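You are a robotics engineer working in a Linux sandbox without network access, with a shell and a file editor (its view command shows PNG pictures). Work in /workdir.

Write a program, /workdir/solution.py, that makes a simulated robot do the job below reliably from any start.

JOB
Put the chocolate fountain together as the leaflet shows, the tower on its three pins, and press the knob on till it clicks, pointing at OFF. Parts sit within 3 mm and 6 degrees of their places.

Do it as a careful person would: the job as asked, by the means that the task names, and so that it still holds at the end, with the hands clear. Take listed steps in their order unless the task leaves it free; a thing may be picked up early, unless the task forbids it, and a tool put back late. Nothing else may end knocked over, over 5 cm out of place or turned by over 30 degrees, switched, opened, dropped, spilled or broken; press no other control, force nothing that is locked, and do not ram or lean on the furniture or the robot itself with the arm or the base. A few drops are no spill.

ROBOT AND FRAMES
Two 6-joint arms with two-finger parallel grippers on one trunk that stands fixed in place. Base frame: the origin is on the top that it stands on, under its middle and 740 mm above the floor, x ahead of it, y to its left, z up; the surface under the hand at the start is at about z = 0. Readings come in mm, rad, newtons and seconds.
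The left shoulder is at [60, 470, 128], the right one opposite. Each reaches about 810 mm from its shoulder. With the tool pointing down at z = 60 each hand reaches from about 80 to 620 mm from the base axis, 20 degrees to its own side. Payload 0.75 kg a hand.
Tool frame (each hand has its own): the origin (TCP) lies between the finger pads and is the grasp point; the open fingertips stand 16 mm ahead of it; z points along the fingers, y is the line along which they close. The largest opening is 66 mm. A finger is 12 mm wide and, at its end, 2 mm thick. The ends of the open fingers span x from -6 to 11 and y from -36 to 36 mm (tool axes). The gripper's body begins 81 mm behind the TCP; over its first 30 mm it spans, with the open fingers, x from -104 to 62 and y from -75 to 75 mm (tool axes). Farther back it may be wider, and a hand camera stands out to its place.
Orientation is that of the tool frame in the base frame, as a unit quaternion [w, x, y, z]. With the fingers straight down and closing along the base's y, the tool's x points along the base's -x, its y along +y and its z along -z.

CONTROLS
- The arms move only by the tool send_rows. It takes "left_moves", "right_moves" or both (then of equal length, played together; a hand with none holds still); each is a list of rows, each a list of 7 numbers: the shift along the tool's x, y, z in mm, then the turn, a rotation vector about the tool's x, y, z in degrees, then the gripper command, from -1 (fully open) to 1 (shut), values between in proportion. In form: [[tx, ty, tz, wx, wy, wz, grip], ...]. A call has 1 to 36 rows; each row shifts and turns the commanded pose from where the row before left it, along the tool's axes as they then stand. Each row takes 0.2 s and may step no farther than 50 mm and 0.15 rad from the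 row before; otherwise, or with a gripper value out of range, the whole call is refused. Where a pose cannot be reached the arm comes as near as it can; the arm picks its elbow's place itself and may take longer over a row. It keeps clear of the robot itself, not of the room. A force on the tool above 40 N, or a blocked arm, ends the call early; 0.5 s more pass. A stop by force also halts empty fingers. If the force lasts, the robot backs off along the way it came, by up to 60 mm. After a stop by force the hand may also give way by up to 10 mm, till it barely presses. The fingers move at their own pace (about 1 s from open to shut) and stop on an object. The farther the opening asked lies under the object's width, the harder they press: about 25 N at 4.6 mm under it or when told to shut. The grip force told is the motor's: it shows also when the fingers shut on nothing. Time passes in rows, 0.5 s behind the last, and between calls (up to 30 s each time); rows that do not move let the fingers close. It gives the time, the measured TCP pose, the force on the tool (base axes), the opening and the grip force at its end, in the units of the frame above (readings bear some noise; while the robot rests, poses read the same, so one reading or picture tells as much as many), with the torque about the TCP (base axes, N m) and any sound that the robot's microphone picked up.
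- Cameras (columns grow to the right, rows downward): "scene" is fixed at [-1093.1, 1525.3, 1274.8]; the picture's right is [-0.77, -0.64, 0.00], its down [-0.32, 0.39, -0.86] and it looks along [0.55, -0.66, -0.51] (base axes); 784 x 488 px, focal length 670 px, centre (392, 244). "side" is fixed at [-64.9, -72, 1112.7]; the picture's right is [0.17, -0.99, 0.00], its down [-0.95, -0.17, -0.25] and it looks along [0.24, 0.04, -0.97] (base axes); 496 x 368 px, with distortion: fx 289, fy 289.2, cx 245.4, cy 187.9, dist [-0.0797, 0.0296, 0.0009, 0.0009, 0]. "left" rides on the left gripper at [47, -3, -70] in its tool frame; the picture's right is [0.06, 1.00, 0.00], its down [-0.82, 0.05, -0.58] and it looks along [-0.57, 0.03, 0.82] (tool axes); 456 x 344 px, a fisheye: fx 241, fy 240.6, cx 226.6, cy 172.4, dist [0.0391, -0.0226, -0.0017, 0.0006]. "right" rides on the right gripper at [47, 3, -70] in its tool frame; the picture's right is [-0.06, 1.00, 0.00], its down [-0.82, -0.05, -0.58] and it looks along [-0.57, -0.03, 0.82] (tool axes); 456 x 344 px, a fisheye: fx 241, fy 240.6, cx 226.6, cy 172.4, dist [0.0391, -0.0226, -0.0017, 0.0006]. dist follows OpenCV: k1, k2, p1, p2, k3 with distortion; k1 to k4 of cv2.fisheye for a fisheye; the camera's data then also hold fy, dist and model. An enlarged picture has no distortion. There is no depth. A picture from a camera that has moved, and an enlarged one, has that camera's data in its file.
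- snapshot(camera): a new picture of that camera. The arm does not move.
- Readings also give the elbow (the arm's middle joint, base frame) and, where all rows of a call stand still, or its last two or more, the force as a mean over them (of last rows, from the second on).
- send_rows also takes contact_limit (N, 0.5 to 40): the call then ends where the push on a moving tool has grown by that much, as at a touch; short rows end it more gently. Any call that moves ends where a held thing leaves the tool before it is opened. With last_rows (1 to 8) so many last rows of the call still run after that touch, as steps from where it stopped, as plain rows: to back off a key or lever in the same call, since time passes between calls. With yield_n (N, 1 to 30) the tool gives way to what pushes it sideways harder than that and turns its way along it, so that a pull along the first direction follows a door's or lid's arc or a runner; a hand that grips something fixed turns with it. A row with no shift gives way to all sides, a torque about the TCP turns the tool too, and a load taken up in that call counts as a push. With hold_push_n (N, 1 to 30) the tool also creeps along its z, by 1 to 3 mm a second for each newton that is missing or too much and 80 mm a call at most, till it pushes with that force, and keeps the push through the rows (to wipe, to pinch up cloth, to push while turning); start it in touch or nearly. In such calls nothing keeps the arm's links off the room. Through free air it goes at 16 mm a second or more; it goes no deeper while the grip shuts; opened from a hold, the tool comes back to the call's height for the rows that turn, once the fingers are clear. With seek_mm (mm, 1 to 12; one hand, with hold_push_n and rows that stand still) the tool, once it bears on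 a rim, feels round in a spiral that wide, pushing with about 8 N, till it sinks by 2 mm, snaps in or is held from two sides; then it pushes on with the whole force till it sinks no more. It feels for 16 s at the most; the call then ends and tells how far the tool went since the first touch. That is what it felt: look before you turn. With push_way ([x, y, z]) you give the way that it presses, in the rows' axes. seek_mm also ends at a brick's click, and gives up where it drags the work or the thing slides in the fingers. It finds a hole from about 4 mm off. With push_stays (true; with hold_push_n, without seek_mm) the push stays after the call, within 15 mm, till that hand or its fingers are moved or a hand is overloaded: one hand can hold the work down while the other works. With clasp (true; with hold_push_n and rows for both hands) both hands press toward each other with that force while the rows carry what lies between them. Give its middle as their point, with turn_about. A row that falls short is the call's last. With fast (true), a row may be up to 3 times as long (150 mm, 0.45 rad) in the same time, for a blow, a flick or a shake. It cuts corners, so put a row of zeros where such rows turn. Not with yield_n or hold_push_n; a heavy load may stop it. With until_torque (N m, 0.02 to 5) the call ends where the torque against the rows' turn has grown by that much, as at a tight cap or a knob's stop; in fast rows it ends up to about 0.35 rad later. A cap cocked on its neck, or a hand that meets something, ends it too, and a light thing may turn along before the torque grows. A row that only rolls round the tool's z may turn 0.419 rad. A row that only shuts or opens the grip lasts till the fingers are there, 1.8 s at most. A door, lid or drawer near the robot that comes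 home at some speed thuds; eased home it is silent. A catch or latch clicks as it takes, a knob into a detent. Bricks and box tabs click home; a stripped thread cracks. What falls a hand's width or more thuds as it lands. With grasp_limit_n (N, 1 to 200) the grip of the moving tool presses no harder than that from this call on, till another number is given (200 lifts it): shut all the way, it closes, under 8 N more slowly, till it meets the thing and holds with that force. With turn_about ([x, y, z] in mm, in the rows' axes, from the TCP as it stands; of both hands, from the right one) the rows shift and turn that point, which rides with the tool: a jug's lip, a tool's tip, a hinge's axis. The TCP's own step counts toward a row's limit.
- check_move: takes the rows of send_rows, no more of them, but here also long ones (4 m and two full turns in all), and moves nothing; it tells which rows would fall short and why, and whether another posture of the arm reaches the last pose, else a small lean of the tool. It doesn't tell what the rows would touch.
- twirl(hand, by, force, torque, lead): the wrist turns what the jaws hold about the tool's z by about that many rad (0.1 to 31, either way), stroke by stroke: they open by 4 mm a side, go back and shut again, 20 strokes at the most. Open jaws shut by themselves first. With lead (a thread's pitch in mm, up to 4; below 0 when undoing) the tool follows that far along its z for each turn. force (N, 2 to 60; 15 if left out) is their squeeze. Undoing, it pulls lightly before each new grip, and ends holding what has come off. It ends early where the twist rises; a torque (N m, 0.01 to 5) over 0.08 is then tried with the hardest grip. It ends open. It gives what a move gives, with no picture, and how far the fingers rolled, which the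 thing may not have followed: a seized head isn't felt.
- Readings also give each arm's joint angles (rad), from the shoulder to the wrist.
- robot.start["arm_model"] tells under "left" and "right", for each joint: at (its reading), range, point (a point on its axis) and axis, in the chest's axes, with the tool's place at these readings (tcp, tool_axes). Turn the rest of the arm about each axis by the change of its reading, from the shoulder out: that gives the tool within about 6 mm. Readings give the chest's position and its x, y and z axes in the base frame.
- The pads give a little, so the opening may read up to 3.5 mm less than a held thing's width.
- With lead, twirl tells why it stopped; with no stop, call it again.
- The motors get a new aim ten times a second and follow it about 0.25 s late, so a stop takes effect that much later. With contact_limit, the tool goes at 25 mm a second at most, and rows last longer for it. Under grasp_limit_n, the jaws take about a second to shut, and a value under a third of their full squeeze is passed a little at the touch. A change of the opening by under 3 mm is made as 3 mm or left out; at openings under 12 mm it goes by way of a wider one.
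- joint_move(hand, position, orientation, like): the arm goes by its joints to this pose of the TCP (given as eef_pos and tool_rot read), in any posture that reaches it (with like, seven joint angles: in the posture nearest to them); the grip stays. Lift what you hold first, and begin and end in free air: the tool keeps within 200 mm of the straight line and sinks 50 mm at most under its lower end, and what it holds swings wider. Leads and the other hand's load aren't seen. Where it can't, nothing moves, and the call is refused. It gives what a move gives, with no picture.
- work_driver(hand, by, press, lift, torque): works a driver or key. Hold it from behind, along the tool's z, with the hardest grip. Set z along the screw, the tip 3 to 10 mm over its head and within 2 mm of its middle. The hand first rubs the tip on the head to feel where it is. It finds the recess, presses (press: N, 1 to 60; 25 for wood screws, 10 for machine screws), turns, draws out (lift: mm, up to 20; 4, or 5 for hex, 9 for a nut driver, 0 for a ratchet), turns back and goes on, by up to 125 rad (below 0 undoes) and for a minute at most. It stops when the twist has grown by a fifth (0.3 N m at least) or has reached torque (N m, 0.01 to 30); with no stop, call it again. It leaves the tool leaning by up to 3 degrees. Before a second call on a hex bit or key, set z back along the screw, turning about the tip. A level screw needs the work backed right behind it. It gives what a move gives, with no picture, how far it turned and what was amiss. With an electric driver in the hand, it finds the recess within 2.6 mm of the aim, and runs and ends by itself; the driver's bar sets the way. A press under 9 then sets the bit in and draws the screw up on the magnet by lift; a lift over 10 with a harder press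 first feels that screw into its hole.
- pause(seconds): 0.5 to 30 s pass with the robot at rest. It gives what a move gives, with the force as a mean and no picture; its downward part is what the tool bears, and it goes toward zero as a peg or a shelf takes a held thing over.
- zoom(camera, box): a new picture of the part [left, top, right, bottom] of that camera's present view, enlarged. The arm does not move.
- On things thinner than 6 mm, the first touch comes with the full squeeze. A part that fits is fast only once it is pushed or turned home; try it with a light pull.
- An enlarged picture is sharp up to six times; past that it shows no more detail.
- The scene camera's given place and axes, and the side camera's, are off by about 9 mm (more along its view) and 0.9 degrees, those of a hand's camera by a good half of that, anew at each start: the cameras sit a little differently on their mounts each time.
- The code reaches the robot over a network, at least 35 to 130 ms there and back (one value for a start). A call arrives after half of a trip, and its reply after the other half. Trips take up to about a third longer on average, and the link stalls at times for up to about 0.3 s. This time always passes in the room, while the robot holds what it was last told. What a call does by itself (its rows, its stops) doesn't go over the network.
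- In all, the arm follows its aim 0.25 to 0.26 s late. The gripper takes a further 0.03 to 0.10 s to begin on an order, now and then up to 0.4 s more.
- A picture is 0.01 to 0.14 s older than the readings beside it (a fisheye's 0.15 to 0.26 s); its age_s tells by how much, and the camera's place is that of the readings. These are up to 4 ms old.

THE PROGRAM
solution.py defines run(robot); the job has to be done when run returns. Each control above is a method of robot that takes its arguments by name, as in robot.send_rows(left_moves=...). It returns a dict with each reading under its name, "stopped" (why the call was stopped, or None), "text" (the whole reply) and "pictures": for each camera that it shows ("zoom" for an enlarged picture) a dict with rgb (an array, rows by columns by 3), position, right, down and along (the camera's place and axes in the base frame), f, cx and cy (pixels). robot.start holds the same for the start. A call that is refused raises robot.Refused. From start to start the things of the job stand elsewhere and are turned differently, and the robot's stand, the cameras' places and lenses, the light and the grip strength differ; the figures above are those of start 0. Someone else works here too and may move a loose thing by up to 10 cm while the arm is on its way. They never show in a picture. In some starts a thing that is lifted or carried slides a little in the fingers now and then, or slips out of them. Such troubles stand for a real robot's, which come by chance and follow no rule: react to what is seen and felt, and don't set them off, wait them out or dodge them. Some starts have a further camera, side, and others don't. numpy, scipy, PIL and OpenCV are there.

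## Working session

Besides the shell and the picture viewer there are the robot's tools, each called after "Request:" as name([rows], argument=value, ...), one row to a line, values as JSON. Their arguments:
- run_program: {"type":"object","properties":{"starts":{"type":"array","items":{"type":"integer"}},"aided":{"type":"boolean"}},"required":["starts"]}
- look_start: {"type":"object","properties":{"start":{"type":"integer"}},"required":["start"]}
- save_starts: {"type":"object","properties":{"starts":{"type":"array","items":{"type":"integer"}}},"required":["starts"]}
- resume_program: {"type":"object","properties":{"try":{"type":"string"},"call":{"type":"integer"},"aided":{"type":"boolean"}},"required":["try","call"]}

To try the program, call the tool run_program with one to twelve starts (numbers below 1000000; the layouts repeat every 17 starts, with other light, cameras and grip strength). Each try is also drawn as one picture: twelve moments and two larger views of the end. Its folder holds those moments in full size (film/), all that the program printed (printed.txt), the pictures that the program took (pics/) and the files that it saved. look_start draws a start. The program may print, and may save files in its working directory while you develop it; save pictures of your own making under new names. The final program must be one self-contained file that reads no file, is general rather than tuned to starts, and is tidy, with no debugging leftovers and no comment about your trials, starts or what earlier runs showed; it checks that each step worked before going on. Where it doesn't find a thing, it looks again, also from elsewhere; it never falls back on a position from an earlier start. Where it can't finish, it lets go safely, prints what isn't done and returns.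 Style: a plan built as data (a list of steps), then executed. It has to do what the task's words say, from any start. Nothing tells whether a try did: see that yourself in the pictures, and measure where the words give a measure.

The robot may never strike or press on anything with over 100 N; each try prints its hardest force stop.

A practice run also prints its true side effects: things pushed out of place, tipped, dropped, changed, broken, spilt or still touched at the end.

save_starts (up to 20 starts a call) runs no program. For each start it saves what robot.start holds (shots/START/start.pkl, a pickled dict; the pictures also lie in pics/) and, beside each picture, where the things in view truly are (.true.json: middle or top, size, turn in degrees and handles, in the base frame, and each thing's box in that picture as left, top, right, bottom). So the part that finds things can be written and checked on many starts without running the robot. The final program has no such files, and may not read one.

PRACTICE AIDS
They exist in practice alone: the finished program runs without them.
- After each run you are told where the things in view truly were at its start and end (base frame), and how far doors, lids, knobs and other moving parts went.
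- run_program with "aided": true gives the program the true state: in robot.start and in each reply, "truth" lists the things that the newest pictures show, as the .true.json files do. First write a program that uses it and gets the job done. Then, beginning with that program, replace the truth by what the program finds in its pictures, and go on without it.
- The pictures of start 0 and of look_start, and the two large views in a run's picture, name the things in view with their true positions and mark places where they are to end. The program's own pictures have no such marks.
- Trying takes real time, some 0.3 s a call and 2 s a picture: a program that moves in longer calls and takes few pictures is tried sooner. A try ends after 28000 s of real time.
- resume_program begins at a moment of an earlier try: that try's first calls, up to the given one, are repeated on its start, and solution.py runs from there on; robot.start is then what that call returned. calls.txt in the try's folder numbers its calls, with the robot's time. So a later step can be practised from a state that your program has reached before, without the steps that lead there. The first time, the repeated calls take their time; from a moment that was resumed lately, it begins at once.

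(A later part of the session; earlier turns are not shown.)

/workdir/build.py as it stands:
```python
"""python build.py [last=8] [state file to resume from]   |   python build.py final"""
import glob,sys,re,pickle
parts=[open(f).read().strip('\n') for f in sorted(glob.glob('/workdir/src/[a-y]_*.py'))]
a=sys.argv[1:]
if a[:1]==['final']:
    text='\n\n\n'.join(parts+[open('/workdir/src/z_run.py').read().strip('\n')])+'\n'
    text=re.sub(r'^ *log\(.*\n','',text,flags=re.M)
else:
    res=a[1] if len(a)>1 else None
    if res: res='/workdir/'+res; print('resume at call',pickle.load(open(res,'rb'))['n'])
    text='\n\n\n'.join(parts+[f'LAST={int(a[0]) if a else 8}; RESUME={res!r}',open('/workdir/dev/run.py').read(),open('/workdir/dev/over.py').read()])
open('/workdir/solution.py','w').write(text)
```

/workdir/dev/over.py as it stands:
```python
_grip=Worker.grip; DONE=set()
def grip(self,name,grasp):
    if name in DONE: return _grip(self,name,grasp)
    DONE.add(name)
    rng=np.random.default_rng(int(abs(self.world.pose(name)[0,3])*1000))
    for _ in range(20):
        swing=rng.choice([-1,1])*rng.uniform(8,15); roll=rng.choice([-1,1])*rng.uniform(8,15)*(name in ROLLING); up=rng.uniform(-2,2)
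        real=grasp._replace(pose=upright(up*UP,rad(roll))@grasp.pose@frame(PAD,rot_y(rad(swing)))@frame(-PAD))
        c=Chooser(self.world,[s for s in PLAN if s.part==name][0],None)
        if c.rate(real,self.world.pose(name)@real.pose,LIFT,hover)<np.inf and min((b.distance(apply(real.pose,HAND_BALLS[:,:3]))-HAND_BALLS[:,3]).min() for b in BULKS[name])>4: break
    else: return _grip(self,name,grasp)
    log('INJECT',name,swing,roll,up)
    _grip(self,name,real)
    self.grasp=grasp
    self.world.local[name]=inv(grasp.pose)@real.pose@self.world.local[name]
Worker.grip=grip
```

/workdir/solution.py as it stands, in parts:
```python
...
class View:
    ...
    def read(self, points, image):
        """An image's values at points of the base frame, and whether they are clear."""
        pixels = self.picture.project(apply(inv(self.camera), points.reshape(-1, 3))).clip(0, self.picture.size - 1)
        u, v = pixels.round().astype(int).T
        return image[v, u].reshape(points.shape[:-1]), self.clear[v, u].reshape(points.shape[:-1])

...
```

```bash
cd /workdir && cat src/n_worker.py src/z_run.py src/k_plan.py
```

```text
# ----------------------------------------------------------------------------------------------
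# Doing the job
# ----------------------------------------------------------------------------------------------

SURVEY = {"right": [(260, -90), (400, -130), (260, -320), (100, -200)],
          "left": [(380, 150), (480, 330), (280, 420), (150, 220)]}
FAR_PLACES = {"right": [(520, -250), (400, -500), (100, -520), (-50, -200)],
              "left": [(600, 200), (600, 520), (350, 620), (20, 200)]}
SURVEY_ORDER = ["basin", "tower", "base", "leaflet", "large tier", "middle tier", "small tier", "crown", "auger", "knob"]
VIEWS = {"auger": ((55, 45, 65), (240, 280)), "tower": ((35, 45, 25), (260, 300)), "base": ((35, 45, 25), (300, 340)),
         "flat": ((25, 35, 15, 45), (230, 270)), "seated": ((60, 50, 70, 40), (240, 280, 330, 390)),
         "table": ((20, 10, 30, 40, 50), (430, 380, 480))}     # slants in degrees, and distances
IN_HAND = spread_of([0.8, 0.8, 0.8], [1.0, 1.0, 1.5])
LET_GO = spread_of(1.5, [1.5, 1.5, 4])
SEATED = spread_of([0.7, 0.7, 0.3], [0.4, 0.4, 60])
ROUNDS = 12


class Worker:
    def __init__(self, robot):
        self.robot, self.world = robot, World()
        self.arms = Arms(robot, self.world)
        self.eyes = Eyes(robot, self.world, self.arms)
        self.unsure = {"base", *FOLD}       # the parts that need a close look before they are used
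        self.grasp = None                   # that of the hand which is at a part or holds it
        self.tries_with_grasp = 0

    # Going and looking

    def room(self, side, **options):
        return Room(self.world, side, self.arms.gap(side), **options)

    def go(self, side, joints, pace=35):
        self.arms.regain_aim(side)
        if np.abs(joints - self.world.joints[side]).max() > 0.03:
            self.arms.swing(side, self.room(side).route(joints), pace)

    def free_hands(self, point):
        """The empty hands, the nearer to a point first."""
        free = [side for side in SIDES if side not in (self.world.parent.get(name) for name in HOLDS)]
        return sorted(free, key=lambda side: norm(self.world.pose(side + " shoulder")[:2, 3] - point[:2]))

    def look_down(self, side, point):
        """A picture of the table around a point, in a list that is empty if there is no place to take it from."""
        self.go(OTHER[side], HOME if self.world.surveyed else self.world.joints[OTHER[side]])
        for joints in islice(self.room(side).viewpoints(np.array([*point[:2], 0.0]), *VIEWS["table"], 260), 1):
            self.go(side, joints)
            return [self.eyes.shoot(side)]
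        return []

    def survey(self):
        shots = []
        for side in SIDES:
            self.arms.regain_aim(side)
        for side, points in SURVEY.items():
            own = [shot for point in points for shot in self.look_down(side, point)]
            self.eyes.find_fingers(self.eyes.shoot(side))
            self.go(side, HOME)
            shots += own
        missing = [name for name in SURVEY_ORDER if not self.eyes.spot(shots, name)]
        log("missing", missing)
        for name in missing:
            self.search(name, earlier_shots=shots)
            self.unsure.add(name)
        self.world.surveyed = True

    def examine(self, name):
        """Takes close looks at a part where it is thought to be; tells whether it is there."""
        middle, radius = bounds(name)
        target = apply(self.world.pose(name), middle)
        kind = "seated" if self.world.parent[name] else name if name in VIEWS else "flat"
        bearing, looks = None, 0
        for side in self.free_hands(target) * 2:
            view = next(self.room(side, other_postures=[HOME]).viewpoints(target, *VIEWS[kind], radius + 25, bearing), None)
            if view is not None and looks < 2:
                self.go(OTHER[side], HOME)
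                self.go(side, view)
                bearing, looks = heading(target - self.world.pose(side + " camera")[:3, 3]), looks + 1
                if self.eyes.recognise(name, side):
                    self.unsure.discard(name)
                    return True
        return False

    def search(self, name, first_places=(), earlier_shots=()):
        """Looks all over the table for a thing, and closely wherever it seems to be, at ever fainter signs."""
        places = [(side, place) for place in first_places for side in self.free_hands(place)]
        places += [(side, point) for points in (FAR_PLACES, SURVEY) for side in self.free_hands(UP) for point in points[side]]
        shots, ruled_out = list(earlier_shots), []
        for side, point in places:
            shots += self.look_down(side, point)
            if shots and self.eyes.spot(shots, name, GOOD_SCORE * 0.98 ** len(shots), ruled_out):
                if not self.world.surveyed or self.examine(name):
                    return
                ruled_out.append(self.world.pose(name)[:3, 3])
        raise Trouble(f"the {name} is not to be found")

    def find(self, name):
        if name in self.unsure and not self.examine(name):
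            self.search(name, [self.world.pose(name)[:3, 3]])

    def forget(self, name):
        """Has a part looked at anew, its turn included."""
        self.unsure.add(name)
        self.eyes.keyed.discard(name)

    def off_seat(self, step):
        """A part's shift (mm), lean and turn (degrees) from the nearest of its seats."""
        pose = inv(frame(step.seat)) @ self.world.pose(step.part, step.onto)
        turn = 0 if step.turns == ANY else abs(wrap(yaw_of(pose), 2 * np.pi / step.turns))
        return pose[:3, 3], np.degrees(lean_of(pose)), np.degrees(turn)

    def seated(self, step):
        shift, lean, turn = self.off_seat(step)
        if step.clicks:
            return self.arms.clicked and self.world.parent[step.part] == step.onto and turn < 3.8
        return self.world.parent[step.part] == step.onto and norm(shift) < 2.8 and lean < 4 and turn < 5.5

    # Taking a part

    def sight(self, name, side):
        if not self.eyes.measure(name, side, self.eyes.portrait(side, name)):
            self.unsure.add(name)
            raise Trouble(f"the {name} is not where it was")

    def grip(self, name, grasp):
        side = grasp.side

        def tool():
            return self.world.pose(name) @ grasp.pose

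        away = behind if self.world.parent[name] else hover
        self.go(OTHER[side], HOME)
        self.go(side, self.world.joints_for(side, away(tool())))
        self.arms.open_to(side, grasp.opening)
        self.sight(name, side)
        self.grasp, self.tries_with_grasp = grasp, 0
        self.arms.glide(side, tool() + 0.35 * (away(tool()) - tool()))
        self.sight(name, side)
        self.arms.glide(side, tool(), 4)
        self.arms.trim(side, tool(), PAD, 0.7, 3)
        self.sight(name, side)
        self.arms.trim(side, tool(), PAD, 1.2, 2)
        self.arms.set_grip(side, SHUT)
        log("gap", name, self.arms.gap(side), grasp.width)
        if not -4.5 < self.arms.gap(side) - grasp.width < 2:
            raise Trouble(f"the fingers missed the {name}")
        self.world.hang(name, side)
        self.world.loosen(name, IN_HAND)

    def lift(self, step):
        """Raises the held part till it is free of the fountain or well over the table."""
        side, shift = self.grasp.side, self.off_seat(step)[0]
        if not self.fast(step):
            rise = step.height - shift[2] if norm(shift[:2]) < 30 else min(LIFT, LIFT + 15 - self.world.pose(step.part)[2, 3])
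            self.arms.glide(side, shifted(self.world.pose(side), max(rise, 0) * UP), 5)
        self.eyes.track(step.part, side, self.eyes.portrait(side, step.part))

    def fast(self, step):
        """Whether the part has clicked home; from then on it can only be turned."""
        return step.clicks and self.arms.clicked

    # Setting it down

    def set_down(self, step, move):
        name, side, other = step.part, move.grasp.side, OTHER[move.grasp.side]
        height, gates = (step.height, step.gates) if move.onto else (LIFT, ())
        marks = [move.onto] + [each.part for each in PLAN[:PLAN.index(step)] if each.onto == move.onto == "tower"][-1:]
        sides = [side]

        def tool_at(height, twist=0.0):
            return self.world.pose(move.onto) @ move.seat @ upright(height * UP, twist) @ inv(self.world.local[name])

        def over_seat():
            return (inv(move.seat) @ self.world.pose(name, move.onto))[2, 3]

        def look():
            seen = self.eyes.watch(name, marks if move.onto else [], sides)
            log("look", seen, six_of(inv(move.seat) @ self.world.pose(name, move.onto)) * ROW_UNITS, self.arms.gap(side))
            return seen

        def pass_gate(gate, twist):
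            if not 0 < over_seat() - gate < 15:
                self.arms.glide(side, tool_at(gate + 5, twist))
                look()
            self.arms.trim(side, tool_at(gate + 3, twist), self.world.local[name][:3, 3], 0.5, 5)
            log("at gate", six_of(inv(move.seat) @ self.world.pose(name, move.onto)) * ROW_UNITS)
            for depth in (4, 7):
                if over_seat() > gate - 3:
                    self.arms.glide(side, tool_at(gate - depth, twist), 2, 0)
            look()
            if over_seat() > gate - 2.5:
                self.arms.seek(side, 6, 3)
                look()
                self.arms.regain_aim(side)
            if over_seat() > gate - 2.5:
                return False
            self.world.turn(name, -twist)
            return True

        def first():
            return behind(tool_at(0)) if step.clicks and move.onto else tool_at(height)

        postures = self.check_hold(name, first(), tool_at(0))
        if norm(self.arms.miss(side, first(), PAD)) > 20:
            self.go(other, HOME)
            self.go(side, postures[0], 25)
        if move.onto and self.post_watcher(other, step, postures):
            sides.append(other)
        seen = look()
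        self.check_hold(name, tool_at(0), *(tool_at(gate + 5) for gate in gates))
        self.tries_with_grasp += 1
        if move.onto and not seen:
            self.unsure.add(move.onto)
            raise Trouble(f"the {name} and the {move.onto} are not seen together")
        for gate in gates:
            if over_seat() > gate - 2.5 and not any(pass_gate(gate, twist) for twist in rad(step.twists)):
                raise Trouble(f"the {name} does not go down")
        for depth in (0.5, 3):
            if over_seat() > 1:
                self.arms.glide(side, tool_at(-depth), 4, 0)
        look()
        if step.clicks and move.onto:
            self.press(side)
        elif over_seat() > 2:
            self.arms.push(side, 5)
            look()
            if over_seat() > 2.5:
                raise Trouble(f"the {name} does not go home")
        self.let_go(name, move.onto)
        if not look():
            self.unsure.add(name)

    def check_hold(self, name, *tools):
        """The postures for some poses of the working hand, which a part that has slid may put out of its reach."""
        grasp = self.grasp
        postures = [self.world.joints_for(grasp.side, tool) for tool in tools]
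        spare = self.room(grasp.side, other_postures=[HOME]).working_room(postures, grasp.opening) - grasp.room
        log("hold", name, spare, min(leeway(joints).min() for joints in postures))
        if spare < -6 or min(leeway(joints).min() for joints in postures) < -OVERREACH:
            raise Trouble(f"the {name} has slid too far in the fingers")
        return postures

    def post_watcher(self, side, step, working_postures):
        """Brings the free hand's camera to where it sees the seat from the side."""
        target = apply(self.world.pose(step.onto), np.add(step.seat, (step.gates[-1] + 10) * UP))
        bearing = heading(links(working_postures[-1])[2][:3, 2])
        view = next(self.room(side, other_postures=working_postures).viewpoints(target, *VIEWS["seated"], 100, bearing), None)
        if view is not None:
            self.go(side, view)
        return view is not None

    def press(self, side):
        for force in (17, 21, 25, 29):
            if not self.arms.clicked:
                self.arms.push(side, force)
        if not self.arms.clicked:
            raise Trouble("the knob does not click")

    def turn_home(self, step):
        """Turns the gripped knob about its shaft till it points at OFF."""
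        name, side = step.part, self.grasp.side
        for _ in range(3):
            self.eyes.watch(name, [step.onto], [side])
            pose, error = self.world.pose(name), yaw_of(self.world.pose(name, step.onto))
            log("turning", np.degrees(error))
            if abs(error) > rad(1):
                self.arms.glide(side, pose @ upright(0 * UP, -error) @ inv(self.world.local[name]), 4, 0)
        self.let_go(name, step.onto)
        self.unsure.add(name)

    def let_go(self, name, onto):
        side = self.grasp.side
        self.arms.regain_aim(side)
        self.world.hang(name, onto)
        self.world.loosen(name, LET_GO)
        self.leave(behind if onto else hover)

    def leave(self, away):
        side = self.grasp.side
        self.arms.open_to(side, self.grasp.opening)
        self.grasp = None
        self.arms.glide(side, away(self.world.pose(side)))

    # Steps, and trouble on the way

    def back_off(self, step):
        """Brings the working hand clear after trouble. A part that it still holds stays in it."""
        if self.grasp is None:
            return
        name, side = step.part, self.grasp.side
        self.arms.take(self.robot.pause(seconds=1))
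        self.arms.regain_aim(side)
        if self.world.parent[name] != side:
            self.unsure.add(name)
            self.leave(hover)
        elif self.arms.gap(side) > self.grasp.width / 2:
            self.lift(step)
        else:
            log("LOST", name, self.world.pose(name)[:3, 3], self.arms.gap(side))
            shift = self.off_seat(step)[0]
            onto, place = (step.onto, step.seat) if norm(shift[:2]) < 15 else (None, self.world.pose(name)[:3, 3] * [1, 1, 0])
            self.world.put(name, onto, upright(place), spread_of([8, 8, 4], [4, 4, 0.1]))
            self.forget(name)
            self.leave(hover)

    def advance(self, step):
        """One move of a part toward its seat; tells whether it was there already."""
        name = step.part
        self.find(step.onto)
        self.find(name)
        if self.seated(step):
            self.world.learn(name, step.onto, upright(step.seat, yaw_of(self.world.local[name])), inv(SEATED))
            return True
        stuck = bool(self.grasp) and self.tries_with_grasp > 1
        move = Chooser(self.world, step, self.grasp).choose(by_table=stuck)
        log("move", name, move.grasp.side, move.cost, move.onto, move.seat[:3, 3], (self.world.pose(name) @ move.grasp.pose)[:3, 2])
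        if self.grasp is None:
            self.grip(name, move.grasp)
            self.lift(step)
        if self.fast(step):
            self.turn_home(step)
        else:
            self.set_down(step, move)
        if stuck and not move.onto:
            self.forget(name)
        return False

    def carry_out(self, step):
        troubled = False
        for _ in range(ROUNDS):
            try:
                if troubled:
                    self.back_off(step)
                    troubled = False
                if self.advance(step):
                    return
            except (Trouble, self.robot.Refused) as trouble:
                print(f"{step.part}: {trouble}")
                log("TROUBLE", trouble)
                troubled = True
        raise Trouble(f"the {step.part} does not come to its place")

    def inspect(self):
        """A last look at the whole fountain; tells the steps that have come undone."""
        for step in PLAN:
            self.world.loosen(step.part, spread_of(1, 1))
        target = apply(self.world.pose("base"), (-30, 0, 130))
        for side in self.free_hands(target):
            view = next(self.room(side).viewpoints(target, (60, 50, 70, 40), (330, 380, 430), 170, 0.0), None)
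            if view is not None:
                self.go(side, view)
                picture = self.eyes.close_up(side, target, 150)
                for name in ("base", *(step.part for step in PLAN)):
                    self.eyes.measure(name, side, picture)
                break
        log("inspect", [np.hstack(self.off_seat(step)).round(1).tolist() for step in PLAN])
        return [step for step in PLAN if not self.seated(step)]

    def retire(self, to_do):
        """Lets go of what is still held, on the table or else where it comes to bear, and brings both hands clear."""
        for step in to_do[:1] * 2:
            with suppress(Trouble, self.robot.Refused):
                self.back_off(step)
                if self.grasp:
                    self.set_down(step, Chooser(self.world, step, self.grasp).set_aside())
        if self.grasp:
            with suppress(Trouble, self.robot.Refused):
                for _ in range(4):
                    self.arms.seek(self.grasp.side, 3, 1)
                self.let_go(to_do[0].part, None)
        for side in SIDES * 2:
            with suppress(Trouble, self.robot.Refused):
                self.go(side, HOME)
def run(robot):
    worker = Worker(robot)
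    to_do = list(PLAN)
    try:
        worker.survey()
        while to_do:
            worker.carry_out(to_do[0])
            to_do.pop(0)
        to_do = worker.inspect()
    except Exception as error:
        print(f"Giving up: {error}")
    worker.retire(to_do)
    print("Not in place: " + ", ".join(step.part for step in to_do) if to_do else "The fountain is put together.")
# ----------------------------------------------------------------------------------------------
# The leaflet's steps
# ----------------------------------------------------------------------------------------------

# A part goes onto another at a seat, in one of so many turns. It comes straight down from a height over
# the seat. At each gate (also a height) a hole meets what goes into it; there it is tried with one twist
# (degrees) after another till it sinks. Some parts are pressed till they click.
Step = namedtuple("Step", "part onto seat turns height gates twists clicks", defaults=((0, 0), False))
ANY = 36
PLAN = [
    Step("basin", "base", (0, 0, 61.8), 3, 40, (28.6, 10.4)),
    Step("auger", "base", (0, 0, 72.0), 4, 30, (18.2,), twists=(0, 0, 7, -7, 14, -14)),
    Step("tower", "basin", (0, 0, 11.9), 3, 169, (158.4, 14)),
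    Step("large tier", "tower", (0, 0, 38.1), ANY, 136, (103.6, 37.9)),
    Step("middle tier", "tower", (0, 0, 80.0), ANY, 98, (65.7, 34)),
    Step("small tier", "tower", (0, 0, 118.0), ANY, 64, (31.7,)),
    Step("crown", "tower", (0, 0, 154), ANY, 24, (12,)),
    Step("knob", "base", (*SHAFT[:2], 30.3), 1, 22, (11.3,), clicks=True),
]


def seats(step):
    return [upright(step.seat, yaw) for yaw in around(step.turns)]
```

```bash
cd /workdir && for s in 417 418 420 421; do echo == $s; grep -E "^.{0,30}(hold|SWINGS|roll|TROUBLE|LOST|INJECT|cpu|CPU)" runs/037_start$s/log.txt | cut -c1-150 | head -50; cat runs/037_start$s/printed.txt | tail -8; done; cp dev/over.py dev/over_inject.py; : > dev/over.py
```

```text
== 417
22 STATE 0 t 57.70 cpu 7.11
27 INJECT basin 9.72 -0.00 -0.66
39 hold basin 13.78 0.57
45 hold basin 14.54 0.57
68 STATE 1 t 144.00 cpu 11.34
73 INJECT auger 11.49 0.00 -0.30
86 SWINGS auger 1 [0.48 0.73 0.38 0.68 0.72 0.48 0.45 0.58 0.65 0.32 0.36 0.36 0.48 0.42 0.4  0.48 0.3  0.28 0.37 0.36 0.31 0.68 0.27 0.34 0.32 0.23 0
86 hold auger 69.32 0.58
89 SWINGS auger 0 [0.62 0.58 0.54 0.59 0.54 0.48 0.42 0.56 0.53 0.58 0.32 0.28 0.38 0.3  0.34 0.39 0.25 0.41 0.35 0.38 0.45 0.37 0.41 0.41 0.37 0.41 0
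90 hold auger 57.00 0.58
97 SWINGS auger 0 [0.64 0.59 0.53 0.6  0.45 0.44 0.45 0.57 0.52 0.45 0.27 0.26 0.6  0.28 0.35 0.29 0.41 0.59 0.23 0.39 0.4  0.39 0.34 0.44 0.38 0.57 0
105 STATE 2 t 224.50 cpu 21.25
109 INJECT tower 8.34 11.21 0.06
122 hold tower 12.57 -0.26
122 TROUBLE the tower has slid too far in the fingers
125 hold tower 101.00 0.77
128 roll tower left [ 0.59  0.66  0.68  0.65 -0.   -0.    0.05] 15 0.65 -9.92 #60
128 hold tower 103.78 0.78
131 roll tower left [ 0.22  0.55  0.57  0.56  0.55 -0.   -0.  ] 16 0.56 -0.28 #62
135 roll tower left [-0.    0.62  0.64  0.65  0.63 -0.   -0.  ] 15 0.65 -0.81 #64
146 hold tower 13.04 0.31
151 roll tower left [-0. -0. -0. -0. -0. -0. -0.] 0 -0.00 -0.00
153 roll tower right [-0. -0. -0. -0. -0. -0. -0.] 0 -0.00 -0.00
153 hold tower 12.61 0.35
161 roll tower left [-0. -0. -0. -0. -0. -0. -0.] 0 -0.00 -0.00
163 roll tower right [-0. -0. -0. -0. -0. -0. -0.] 0 -0.00 0.00
166 roll tower left [-0. -0. -0. -0. -0. -0. -0.] 0 -0.00 -0.00
168 roll tower right [-0.04  0.24  0.89  0.9   0.29  0.2   0.24] 44 0.90 0.37 #81
176 roll tower left [-0. -0. -0. -0. -0. -0. -0.] 0 -0.00 -0.00
178 roll tower right [0.23 0.64 0.66 0.67 0.26 0.23 0.2 ] 29 0.67 1.08 #86
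181 roll tower left [-0. -0. -0. -0. -0. -0. -0.] 0 -0.00 -0.00
183 roll tower right [0.18 0.74 0.2  0.78 0.34 0.34 0.24] 30 0.78 -0.06 #91
187 roll tower left [-0.   -0.   -0.   -0.   -0.    0.15  0.15] 9 0.15 21.36 #94
189 roll tower right [0.17 0.18 0.25 0.78 0.34 0.29 0.29] 28 0.78 0.89 #97
189 STATE 3 t 357.80 cpu 28.88
189 INJECT large tier -8.45 -0.00 1.80
202 hold large tier 8.21 0.59
206 hold large tier 7.82 0.59
234 STATE 4 t 442.80 cpu 33.09
234 INJECT middle tier -13.41 0.00 -1.00
245 TROUBLE the left arm stopped short: stopped in row 12 (left hand): the held thing left the tool; the commanded pose is now the measured one
247 LOST middle tier [460.86   3.34  38.65] 0.00
264 hold middle tier 10.48 0.52
269 hold middle tier 10.58 0.52
295 STATE 5 t 566.40 cpu 40.80
295 INJECT small tier -8.90 -0.00 1.90
308 hold small tier 11.64 0.69
314 hold small tier 11.95 0.69
332 STATE 6 t 642.30 cpu 45.57
332 INJECT crown 13.66 0.00 0.91
tower: the tower has slid too far in the fingers
middle tier: the left arm stopped short: stopped in row 12 (left hand): the held thing left the tool; the commanded pose is now the measured one
crown: the crown is not where it was
knob: the knob has slid too far in the fingers
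== 418
22 STATE 0 t 55.10 cpu 7.77
27 INJECT basin 9.93 0.00 -1.92
37 hold basin 13.21 0.38
42 hold basin 14.08 0.38
65 STATE 1 t 132.30 cpu 11.91
70 INJECT auger -11.03 0.00 -1.67
80 SWINGS auger 9 [0.68 0.64 0.38 0.4  0.42 0.41 0.36 0.68 0.65 0.68 0.51 0.34 0.39 0.38 0.25 0.55 0.3  0.62 0.38 0.29 0.3  0.28 0.31 0.27 0.46 0.67 0
80 hold auger 73.33 0.33
83 SWINGS auger 0 [0.67 0.62 0.39 0.39 0.32 0.37 0.35 0.39 0.63 0.38 0.27 0.63 0.27 0.42 0.27 0.36 0.26 0.42 0.24 0.26 0.21 0.55 0.27 0.38 0.29 0.22 0
84 hold auger 72.61 0.34
95 SWINGS auger 0 [0.65 0.59 0.62 0.57 0.36 0.42 0.32 0.57 0.61 0.37 0.3  0.36 0.33 0.26 0.27 0.53 0.27 0.6  0.26 0.28 0.23 0.56 0.32 0.22 0.39 0.36 0
144 STATE 2 t 301.90 cpu 25.11
148 INJECT tower -12.41 9.30 -1.04
161 hold tower 13.90 0.53
166 roll tower left [-0. -0. -0. -0. -0. -0. -0.] 0 -0.00 0.00
168 roll tower right [-0. -0. -0. -0. -0. -0. -0.] 0 -0.00 -0.00
168 hold tower 13.51 0.53
174 roll tower left [-0. -0. -0. -0. -0. -0. -0.] 0 -0.00 -0.00
176 roll tower right [-0. -0. -0. -0. -0. -0. -0.] 0 -0.00 -0.00
179 roll tower left [-0. -0. -0. -0. -0. -0. -0.] 0 -0.00 -0.00
181 roll tower right [0.21 0.6  0.85 0.24 0.17 0.21 0.17] 41 0.85 -11.53 #106
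190 roll tower left [-0. -0. -0. -0. -0. -0. -0.] 0 -0.00 0.00
192 roll tower right [ 0.14 -0.05  0.09  0.64  0.19  0.18  0.18] 34 0.64 -0.07 #111
195 roll tower left [-0. -0. -0. -0. -0. -0. -0.] 0 -0.00 0.00
197 roll tower right [0.13 0.74 0.18 0.78 0.31 0.31 0.1 ] 30 0.78 0.12 #116
201 roll tower left [-0. -0. -0. -0. -0. -0. -0.] 0 -0.00 0.00
203 roll tower right [0.13 0.77 0.79 0.8  0.32 0.24 0.21] 29 0.80 0.68 #121
203 STATE 3 t 393.70 cpu 30.52
203 INJECT large tier 10.39 0.00 1.45
215 hold large tier 3.67 0.53
219 hold large tier 3.90 0.53
245 STATE 4 t 470.40 cpu 34.90
245 INJECT middle tier -14.51 0.00 -1.55
258 hold middle tier 10.21 0.52
263 hold middle tier 10.39 0.52
288 STATE 5 t 548.20 cpu 39.66
288 INJECT small tier -9.16 -0.00 -0.95
303 hold small tier 11.65 0.18
308 hold small tier 11.43 0.18
331 STATE 6 t 640.00 cpu 44.11
331 INJECT crown -10.93 -0.00 0.02
342 SWINGS crown 9 [0.63 0.6  0.35 0.56 0.19 0.21 0.2  0.68 0.32 0.69 0.59 0.56 0.23 0.23 0.19 0.2  0.68 0.67 0.55 0.68 0.67 0.68 0.2  0.23 0.17 0.67 
342 hold crown 16.25 0.24
347 hold crown 16.72 0.24
361 STATE 7 t 704.40 cpu 49.12
365 INJECT knob 13.29 14.25 1.38
370 TROUBLE the knob is not where it was
394 hold knob 5.46 0.74
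397 SWINGS knob 0 [0.64 0.58 0.5  0.51 0.42 0.35 0.36 0.57 0.44 0.51 0.56 0.5  0.52 0.36 0.27 0.3  0.39 0.39 0.22 0.48 0.3  0.51 0.26 0.36 0.3  0.29 0
398 roll knob left [0.27 0.38 0.88 0.94 0.93 0.85 0.19] 22 0.94 0.44 #284
knob: the knob is not where it was
== 420
22 STATE 0 t 57.80 cpu 7.35
27 INJECT basin 14.91 -0.00 -0.63
37 hold basin 13.70 0.53
42 hold basin 13.88 0.54
65 STATE 1 t 134.80 cpu 11.49
69 INJECT auger -14.15 0.00 0.42
81 SWINGS auger 27 [0.48 0.41 0.42 0.39 0.38 0.31 0.37 0.72 0.73 0.74 0.36 0.35 0.37 0.4  0.35 0.3  0.35 0.68 0.31 0.23 0.35 0.29 0.3  0.29 0.31 0.73 
81 hold auger 64.51 0.43
85 hold auger 52.17 0.44
147 STATE 2 t 301.40 cpu 20.58
151 INJECT tower -13.33 14.33 -1.49
162 hold tower 12.53 0.47
166 roll tower left [-0. -0. -0. -0. -0. -0. -0.] 0 -0.00 -0.00
168 roll tower right [-0. -0. -0. -0. -0. -0. -0.] 0 -0.00 -0.00
168 hold tower 12.39 0.47
176 roll tower left [-0. -0. -0. -0. -0. -0. -0.] 0 -0.00 -0.00
178 roll tower right [-0. -0. -0. -0. -0. -0. -0.] 0 -0.00 -0.00
181 roll tower left [-0. -0. -0. -0. -0. -0. -0.] 0 -0.00 0.00
183 roll tower right [ 0.17  0.85  0.85 -0.15  0.8   0.11  0.13] 42 0.85 -13.51 #106
191 roll tower left [-0. -0. -0. -0. -0. -0. -0.] 0 -0.00 0.00
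193 roll tower right [ 0.07  0.26  0.81  0.82  0.26  0.2  -0.1 ] 41 0.82 -0.08 #111
196 roll tower left [-0. -0. -0. -0. -0. -0. -0.] 0 -0.00 0.00
198 roll tower right [0.06 0.73 0.17 0.8  0.12 0.2  0.1 ] 30 0.80 0.05 #116
202 roll tower left [-0. -0. -0. -0. -0. -0. -0.] 0 -0.00 -0.00
204 roll tower right [0.07 0.22 0.16 0.77 0.79 0.14 0.09] 30 0.77 1.64 #121
204 STATE 3 t 385.50 cpu 25.73
204 INJECT large tier 12.79 -0.00 -1.17
216 SWINGS large tier 1 [0.59 0.85 0.83 0.32 0.84 0.83 0.83 0.33 0.29 0.3  0.84 0.52 0.83 0.83 0.82 0.82 0.52 0.32 0.3  0.53 0.83 0.83 0.83 0.82 0.82 
216 hold large tier -0.85 0.69
220 hold large tier -0.61 0.69
242 STATE 4 t 460.50 cpu 32.05
242 INJECT middle tier -10.51 0.00 1.92
256 hold middle tier 10.60 0.40
262 hold middle tier 10.60 0.40
289 STATE 5 t 542.40 cpu 37.34
289 INJECT small tier -14.97 0.00 -1.08
303 hold small tier 11.42 0.27
308 hold small tier 11.31 0.27
326 STATE 6 t 614.50 cpu 41.47
339 hold crown 17.05 0.50
344 hold crown 17.28 0.49
359 STATE 7 t 687.40 cpu 49.31
363 INJECT knob 13.06 10.89 -0.75
373 SWINGS knob 1 [0.56 0.64 0.51 0.63 0.64 0.51 0.63 0.59 0.39 0.64 0.64 0.5  0.62 0.63 0.47 0.62 0.41 0.28 0.43 0.63 0.47 0.63 0.51 0.47 0.6  0.29 0
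373 hold knob 4.49 0.51
377 roll knob left [0.15 0.86 0.95 0.98 0.94 0.84 0.16] 22 0.98 -0.27 #270
377 hold knob 5.80 0.62
380 roll knob left [0.14 0.85 0.95 0.99 0.97 0.89 0.12] 22 0.99 0.35 #272
384 roll knob left [0.17 0.88 0.95 0.98 0.95 0.88 0.16] 24 0.98 0.23 #274
394 hold knob 6.50 0.16
== 421
22 STATE 0 t 56.20 cpu 7.46
27 INJECT basin -9.93 -0.00 0.55
37 hold basin 14.84 0.57
42 hold basin 15.10 0.57
65 STATE 1 t 133.30 cpu 11.37
69 INJECT auger 13.69 -0.00 0.03
79 SWINGS auger 4 [0.54 0.49 0.39 0.42 0.79 0.78 0.48 0.3  0.34 0.38 0.35 0.42 0.44 0.34 0.38 0.51 0.28 0.35 0.29 0.44 0.46 0.53 0.47 0.43 0.33 0.28 0
79 hold auger 55.08 0.49
82 SWINGS auger 2 [0.65 0.62 0.76 0.56 0.58 0.55 0.55 0.6  0.45 0.58 0.39 0.39 0.29 0.28 0.39 0.33 0.24 0.29 0.25 0.28 0.31 0.39 0.56 0.48 0.6  0.45 0
83 hold auger 51.13 0.51
89 SWINGS auger 4 [0.64 0.59 0.53 0.57 0.65 0.54 0.56 0.51 0.52 0.56 0.47 0.46 0.38 0.24 0.46 0.6  0.34 0.39 0.36 0.42 0.31 0.4  0.48 0.5  0.42 0.41 0
92 SWINGS auger 9 [0.64 0.62 0.65 0.35 0.56 0.27 0.26 0.61 0.73 0.74 0.66 0.4  0.35 0.33 0.35 0.46 0.59 0.6  0.44 0.39 0.3  0.33 0.4  0.38 0.31 0.35 0
102 STATE 2 t 218.50 cpu 22.68
106 INJECT tower 13.09 -14.01 -1.05
116 hold tower 14.83 -0.25
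116 TROUBLE the tower has slid too far in the fingers
119 hold tower 47.78 0.68
122 roll tower left [ 0.12 -0.05  0.05  0.15  0.16 -0.   -0.  ] 16 0.15 -10.18 #64
122 hold tower 52.24 0.68
125 roll tower left [ 0.19 -0.53  0.08  0.2  -0.   -0.   -0.  ] 14 0.20 -4.41 #66
129 roll tower left [ 0.2  -0.62  0.24  0.23  0.24 -0.   -0.  ] 8 0.23 12.70 #68
139 hold tower 14.30 0.24
144 roll tower left [-0. -0. -0. -0. -0. -0. -0.] 0 -0.00 0.00
146 roll tower right [-0. -0. -0. -0. -0. -0. -0.] 0 -0.00 -0.00
146 hold tower 13.85 0.29
154 roll tower left [-0. -0. -0. -0. -0. -0. -0.] 0 -0.00 0.00
156 roll tower right [-0. -0. -0. -0. -0. -0. -0.] 0 -0.00 0.00
159 roll tower left [-0. -0. -0. -0. -0. -0. -0.] 0 -0.00 0.00
161 roll tower right [ 0.1   0.13  0.16 -0.13  0.77  0.77  0.05] 40 0.77 13.44 #85
169 roll tower left [-0. -0. -0. -0. -0. -0. -0.] 0 -0.00 -0.00
171 roll tower right [0.08 0.1  0.76 0.78 0.2  0.12 0.15] 42 0.78 -0.01 #90
174 roll tower left [-0. -0. -0. -0. -0. -0. -0.] 0 -0.00 0.00
176 roll tower right [0.07 0.69 0.16 0.74 0.73 0.21 0.12] 31 0.74 0.57 #95
180 roll tower left [-0. -0. -0. -0. -0. -0. -0.] 0 -0.00 0.00
182 roll tower right [-0.04  0.68  0.17  0.71  0.25  0.14  0.13] 29 0.71 0.66 #100
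182 STATE 3 t 349.60 cpu 30.35
182 INJECT large tier -14.84 -0.00 -1.57
194 SWINGS large tier 1 [0.48 0.79 0.78 0.29 0.26 0.27 0.26 0.78 0.37 0.78 0.37 0.77 0.78 0.27 0.29 0.28 0.77 0.77 0.32 0.78 0.27 0.78 0.28 0.23 0.24 
194 hold large tier 7.98 0.36
199 hold large tier 8.15 0.36
226 STATE 4 t 433.40 cpu 36.70
226 INJECT middle tier -13.87 0.00 0.54
237 hold middle tier 10.72 0.19
242 hold middle tier 10.59 0.19
264 STATE 5 t 505.70 cpu 41.67
264 INJECT small tier -12.56 -0.00 0.51
276 SWINGS small tier 19 [0.48 0.36 0.8  0.32 0.32 0.29 0.27 0.8  0.8  0.24 0.3  0.8  0.27 0.25 0.23 0.26 0.79 0.79 0.79 0.81 0.28 0.8  0.3  0.29 0.28
276 hold small tier 11.15 0.18
281 hold small tier 11.29 0.18
299 STATE 6 t 576.50 cpu 47.00
tower: the tower has slid too far in the fingers
```

```bash
cd /workdir && diff -r old/src_033 src | head -300
```

```text
diff -r old/src_033/e_arm.py src/e_arm.py
12a13
> OVERREACH = 0.04                                                # by so much these limits may be passed at need
diff -r old/src_033/g_motion.py src/g_motion.py
113c113,115
<         if min(leeway(joints).min() for joints in path) < -0.04 or (path[:, 4] * self.world.joints[side][4] < 0).any():
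---
>         now = self.world.joints[side]
>         least = np.minimum(-OVERREACH, leeway(now) - 0.01)
>         if any((leeway(joints) < least).any() or joints[4] * now[4] < 0 for joints in path):
diff -r old/src_033/h_planning.py src/h_planning.py
6a7
> FINGER_ALLOWANCE = 8.5      # at work, fingers may come so much nearer to things than the rest of the arm
39c40
<     def room(self, postures):
---
>     def room(self, postures, tool_balls=None):
41c42,43
<         balls = np.array([self.world.balls(self.side, joints, self.tool_balls) for joints in postures])
---
>         tool_balls = self.tool_balls if tool_balls is None else tool_balls
>         balls = np.array([self.world.balls(self.side, joints, tool_balls) for joints in postures])
45a48,51
> 
>     def working_room(self, postures, gap):
>         """The least room in some postures at a part, leaving out what the hand holds."""
>         return self.room(postures, np.vstack([HAND_BALLS, finger_balls(gap) - [0, 0, 0, FINGER_ALLOWANCE]])).min()
diff -r old/src_033/j_eyes.py src/j_eyes.py
10a11
> SURE_MATCH = 0.62
95,98c96
<         if slid.match < GOOD_MATCH + 0.05:
<             self.world.loosen(name, to_part @ SWING @ to_part.T)
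<             self.try_swings(name, side, picture)
<         elif slid.match < calm.match + 0.04 and calm.surprise() < 6:
---
>         if slid.match < calm.match + 0.04 and calm.surprise() < 6:
99a98,99
>         if slid.match < SURE_MATCH or slid.surprise() > 12:
>             self.try_swings(name, side, picture, to_part @ (SLIDE + SWING) @ to_part.T, max(slid.match, GOOD_MATCH) + 0.05)
102,103c102,103
<     def try_swings(self, name, side, picture):
<         """Turns a held part about the pads in many ways, and keeps the one that fits best if it fits well."""
---
>     def try_swings(self, name, side, picture, looseness, to_beat):
>         """Turns a held part about the pads in many ways, and keeps the one that fits best if it beats a match."""
105c105,106
<         options = [(GOOD_MATCH + 0.05, start)]
---
>         options = [(to_beat, start, self.world.spread.copy())]
>         self.world.loosen(name, looseness)
108,110c109,111
<             options.append((self.fit(name, side, picture).match - 0.05 * norm(swing), self.world.local[name]))
<         log("SWINGS", name, np.array([option[0] for option in options]))
<         self.world.local[name] = max(options, key=lambda option: option[0])[1]
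---
>             options.append((self.fit(name, side, picture).match - 0.05 * norm(swing), self.world.local[name], self.world.spread))
>         log("SWINGS", name, np.argmax([option[0] for option in options]), np.array([option[0] for option in options]))
>         _, self.world.local[name], self.world.spread = max(options, key=lambda option: option[0])
123c124
<                 self.find_turn(name, side, rad(np.arange(-30, 31, 10)), 0.25)
---
>                 self.find_turn(name, side, rad(np.arange(-30, 31, 10)), 0.15)
136,137c137,141
<     def find_turn(self, name, side, yaws, reluctance=0.0):
<         """Finds how a part is turned about its axis by its pins, holes, blade or pointer, trying from some turns."""
---
>     def find_turn(self, name, side, yaws, loyalty=0.0):
>         """Finds how a part is turned about its axis by its pins, holes, blade or pointer.
> 
>         It tries from some turns; that which the part is thought to have counts more by the loyalty.
>         """
144c148,149
<         marks, fits = SHAPES[name][1:] + [STAND] * (name == "auger"), []
---
>         on_stand = name == "auger" and norm(self.world.pose(name, "stand")[:2, 3]) < 15
>         marks, options = SHAPES[name][1:] + [STAND] * int(on_stand), []
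147,154c152,156
<             fits.append(fit_shape(picture, marks, pose @ upright(0 * UP, yaw), turn @ doubt @ turn.T, screens, 2))
< 
<         def merit(fit):
<             return fit.match * min(1, fit.count / 20) - 0.003 * fit.surprise() - reluctance * abs(yaw_of(inv(pose) @ fit.pose))
< 
<         best = max(fits, key=merit)
<         log("roll" if reluctance else "turn", name, side, np.array([fit.match for fit in fits]), best.count, merit(best), np.degrees(yaw_of(inv(pose) @ best.pose)), fit=best if best.count else None)
<         if merit(best) < GOOD_MATCH:
---
>             fit = fit_shape(picture, marks, pose @ upright(0 * UP, yaw), turn @ doubt @ turn.T, screens, 2)
>             options.append((fit.match * min(1, fit.count / 20) - 0.003 * fit.surprise(), yaw, fit))
>         merit, _, best = max(options, key=lambda option: option[0] + loyalty * (option[1] == 0))
>         log("roll" if loyalty else "turn", name, side, np.array([option[0] for option in options]), best.count, merit, np.degrees(yaw_of(inv(pose) @ best.pose)), fit=best if best.count else None)
>         if merit < GOOD_MATCH:
diff -r old/src_033/k_plan.py src/k_plan.py
6,7c6,8
< # the seat. At each gate (also a height) a hole meets what goes into it. Some parts are pressed till they click.
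< Step = namedtuple("Step", "part onto seat turns height gates clicks")
---
> # the seat. At each gate (also a height) a hole meets what goes into it; there it is tried with one twist
> # (degrees) after another till it sinks. Some parts are pressed till they click.
> Step = namedtuple("Step", "part onto seat turns height gates twists clicks", defaults=((0, 0), False))
10,17c11,18
<     Step("basin", "base", (0, 0, 61.8), 3, 40, (28.6, 10.4), False),
<     Step("auger", "base", (0, 0, 72.0), 4, 30, (18.2,), False),
<     Step("tower", "basin", (0, 0, 11.9), 3, 169, (158.4, 14), False),
<     Step("large tier", "tower", (0, 0, 38.1), ANY, 136, (103.6, 37.9), False),
<     Step("middle tier", "tower", (0, 0, 80.0), ANY, 98, (65.7, 34), False),
<     Step("small tier", "tower", (0, 0, 118.0), ANY, 64, (31.7,), False),
<     Step("crown", "tower", (0, 0, 154), ANY, 24, (12,), False),
<     Step("knob", "base", (*SHAFT[:2], 30.3), 1, 22, (11.3,), True),
---
>     Step("basin", "base", (0, 0, 61.8), 3, 40, (28.6, 10.4)),
>     Step("auger", "base", (0, 0, 72.0), 4, 30, (18.2,), twists=(0, 0, 7, -7, 14, -14)),
>     Step("tower", "basin", (0, 0, 11.9), 3, 169, (158.4, 14)),
>     Step("large tier", "tower", (0, 0, 38.1), ANY, 136, (103.6, 37.9)),
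>     Step("middle tier", "tower", (0, 0, 80.0), ANY, 98, (65.7, 34)),
>     Step("small tier", "tower", (0, 0, 118.0), ANY, 64, (31.7,)),
>     Step("crown", "tower", (0, 0, 154), ANY, 24, (12,)),
>     Step("knob", "base", (*SHAFT[:2], 30.3), 1, 22, (11.3,), clicks=True),
diff -r old/src_033/m_grasps.py src/m_grasps.py
7d6
< FINGER_ALLOWANCE = 8.5              # fingers may come so much nearer to things than the rest of the arm
82,84c81
<                 room = self.rooms[grasp.side]
<                 room.tool_balls = np.vstack([HAND_BALLS, finger_balls(grasp.opening) - [0, 0, 0, FINGER_ALLOWANCE]])
<                 spare = room.room(postures).min() - grasp.room
---
>                 spare = self.rooms[grasp.side].working_room(postures, grasp.opening) - grasp.room
diff -r old/src_033/n_worker.py src/n_worker.py
16c16
< ROUNDS = 8
---
> ROUNDS = 12
170,171c170,171
<         def tool_at(height):
<             return self.world.pose(move.onto) @ shifted(move.seat, height * UP) @ inv(self.world.local[name])
---
>         def tool_at(height, twist=0.0):
>             return self.world.pose(move.onto) @ move.seat @ upright(height * UP, twist) @ inv(self.world.local[name])
181c181
<         def pass_gate(gate):
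---
>         def pass_gate(gate, twist):
183c183
<                 self.arms.glide(side, tool_at(gate + 5))
---
>                 self.arms.glide(side, tool_at(gate + 5, twist))
185c185
<             self.arms.trim(side, tool_at(gate + 3), self.world.local[name][:3, 3], 0.5, 5)
---
>             self.arms.trim(side, tool_at(gate + 3, twist), self.world.local[name][:3, 3], 0.5, 5)
189c189
<                     self.arms.glide(side, tool_at(gate - depth), 2, 0)
---
>                     self.arms.glide(side, tool_at(gate - depth, twist), 2, 0)
195c195,198
<             return over_seat() < gate - 2.5
---
>             if over_seat() > gate - 2.5:
>                 return False
>             self.world.turn(name, -twist)
>             return True
197,199c200,204
<         self.tries_with_grasp += 1
<         first = behind(tool_at(0)) if step.clicks and move.onto else tool_at(height)
<         if norm(self.arms.miss(side, first, PAD)) > 20:
---
>         def first():
>             return behind(tool_at(0)) if step.clicks and move.onto else tool_at(height)
> 
>         postures = self.check_hold(name, first(), tool_at(0))
>         if norm(self.arms.miss(side, first(), PAD)) > 20:
201,202c206,207
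<             self.go(side, self.world.joints_for(side, first), 25)
<         if move.onto and self.post_watcher(other, step, [self.world.joints_for(side, tool) for tool in (first, tool_at(0))]):
---
>             self.go(side, postures[0], 25)
>         if move.onto and self.post_watcher(other, step, postures):
204c209,212
<         if not look() and move.onto:
---
>         seen = look()
>         self.check_hold(name, tool_at(0), *(tool_at(gate + 5) for gate in gates))
>         self.tries_with_grasp += 1
>         if move.onto and not seen:
208c216
<             if over_seat() > gate - 2.5 and not any(pass_gate(gate) for _ in range(2)):
---
>             if over_seat() > gate - 2.5 and not any(pass_gate(gate, twist) for twist in rad(step.twists)):
224a233,242
>     def check_hold(self, name, *tools):
>         """The postures for some poses of the working hand, which a part that has slid may put out of its reach."""
>         grasp = self.grasp
>         postures = [self.world.joints_for(grasp.side, tool) for tool in tools]
>         spare = self.room(grasp.side, other_postures=[HOME]).working_room(postures, grasp.opening) - grasp.room
>         log("hold", name, spare, min(leeway(joints).min() for joints in postures))
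>         if spare < -6 or min(leeway(joints).min() for joints in postures) < -OVERREACH:
>             raise Trouble(f"the {name} has slid too far in the fingers")
>         return postures
> 
342c360
<         """Sets down what is still held and brings both hands clear."""
---
>         """Lets go of what is still held, on the table or else where it comes to bear, and brings both hands clear."""
347a366,370
>         if self.grasp:
>             with suppress(Trouble, self.robot.Refused):
>                 for _ in range(4):
>                     self.arms.seek(self.grasp.side, 3, 1)
>                 self.let_go(to_do[0].part, None)
```

```bash
cd /workdir && python build.py 8 && python -c "import ast;ast.parse(open('solution.py').read())" && tail -c 600 solution.py
```

```text
['n'] if st else 0)
    w=None; todo=PLAN
    try:
        if st: w=restore(R,st)
        else: w=Worker(R); w.survey()
        DEV['surveyed']=True
        for k in range(min(st['k'],7) if st else 0,LAST):
            todo=PLAN[k:]; DEV['part']=PLAN[k].part; dump(w,k); w.carry_out(PLAN[k]); log('RESULT',PLAN[k].part,*w.off_seat(PLAN[k]))
        dump(w,LAST)
        todo=w.inspect() if LAST==8 else []
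    except Exception:
        log(traceback.format_exc()); print(traceback.format_exc().splitlines()[-1][:200])
    if w: w.retire(todo)
    if todo: print('NOT DONE',[s.part for s in todo])
```

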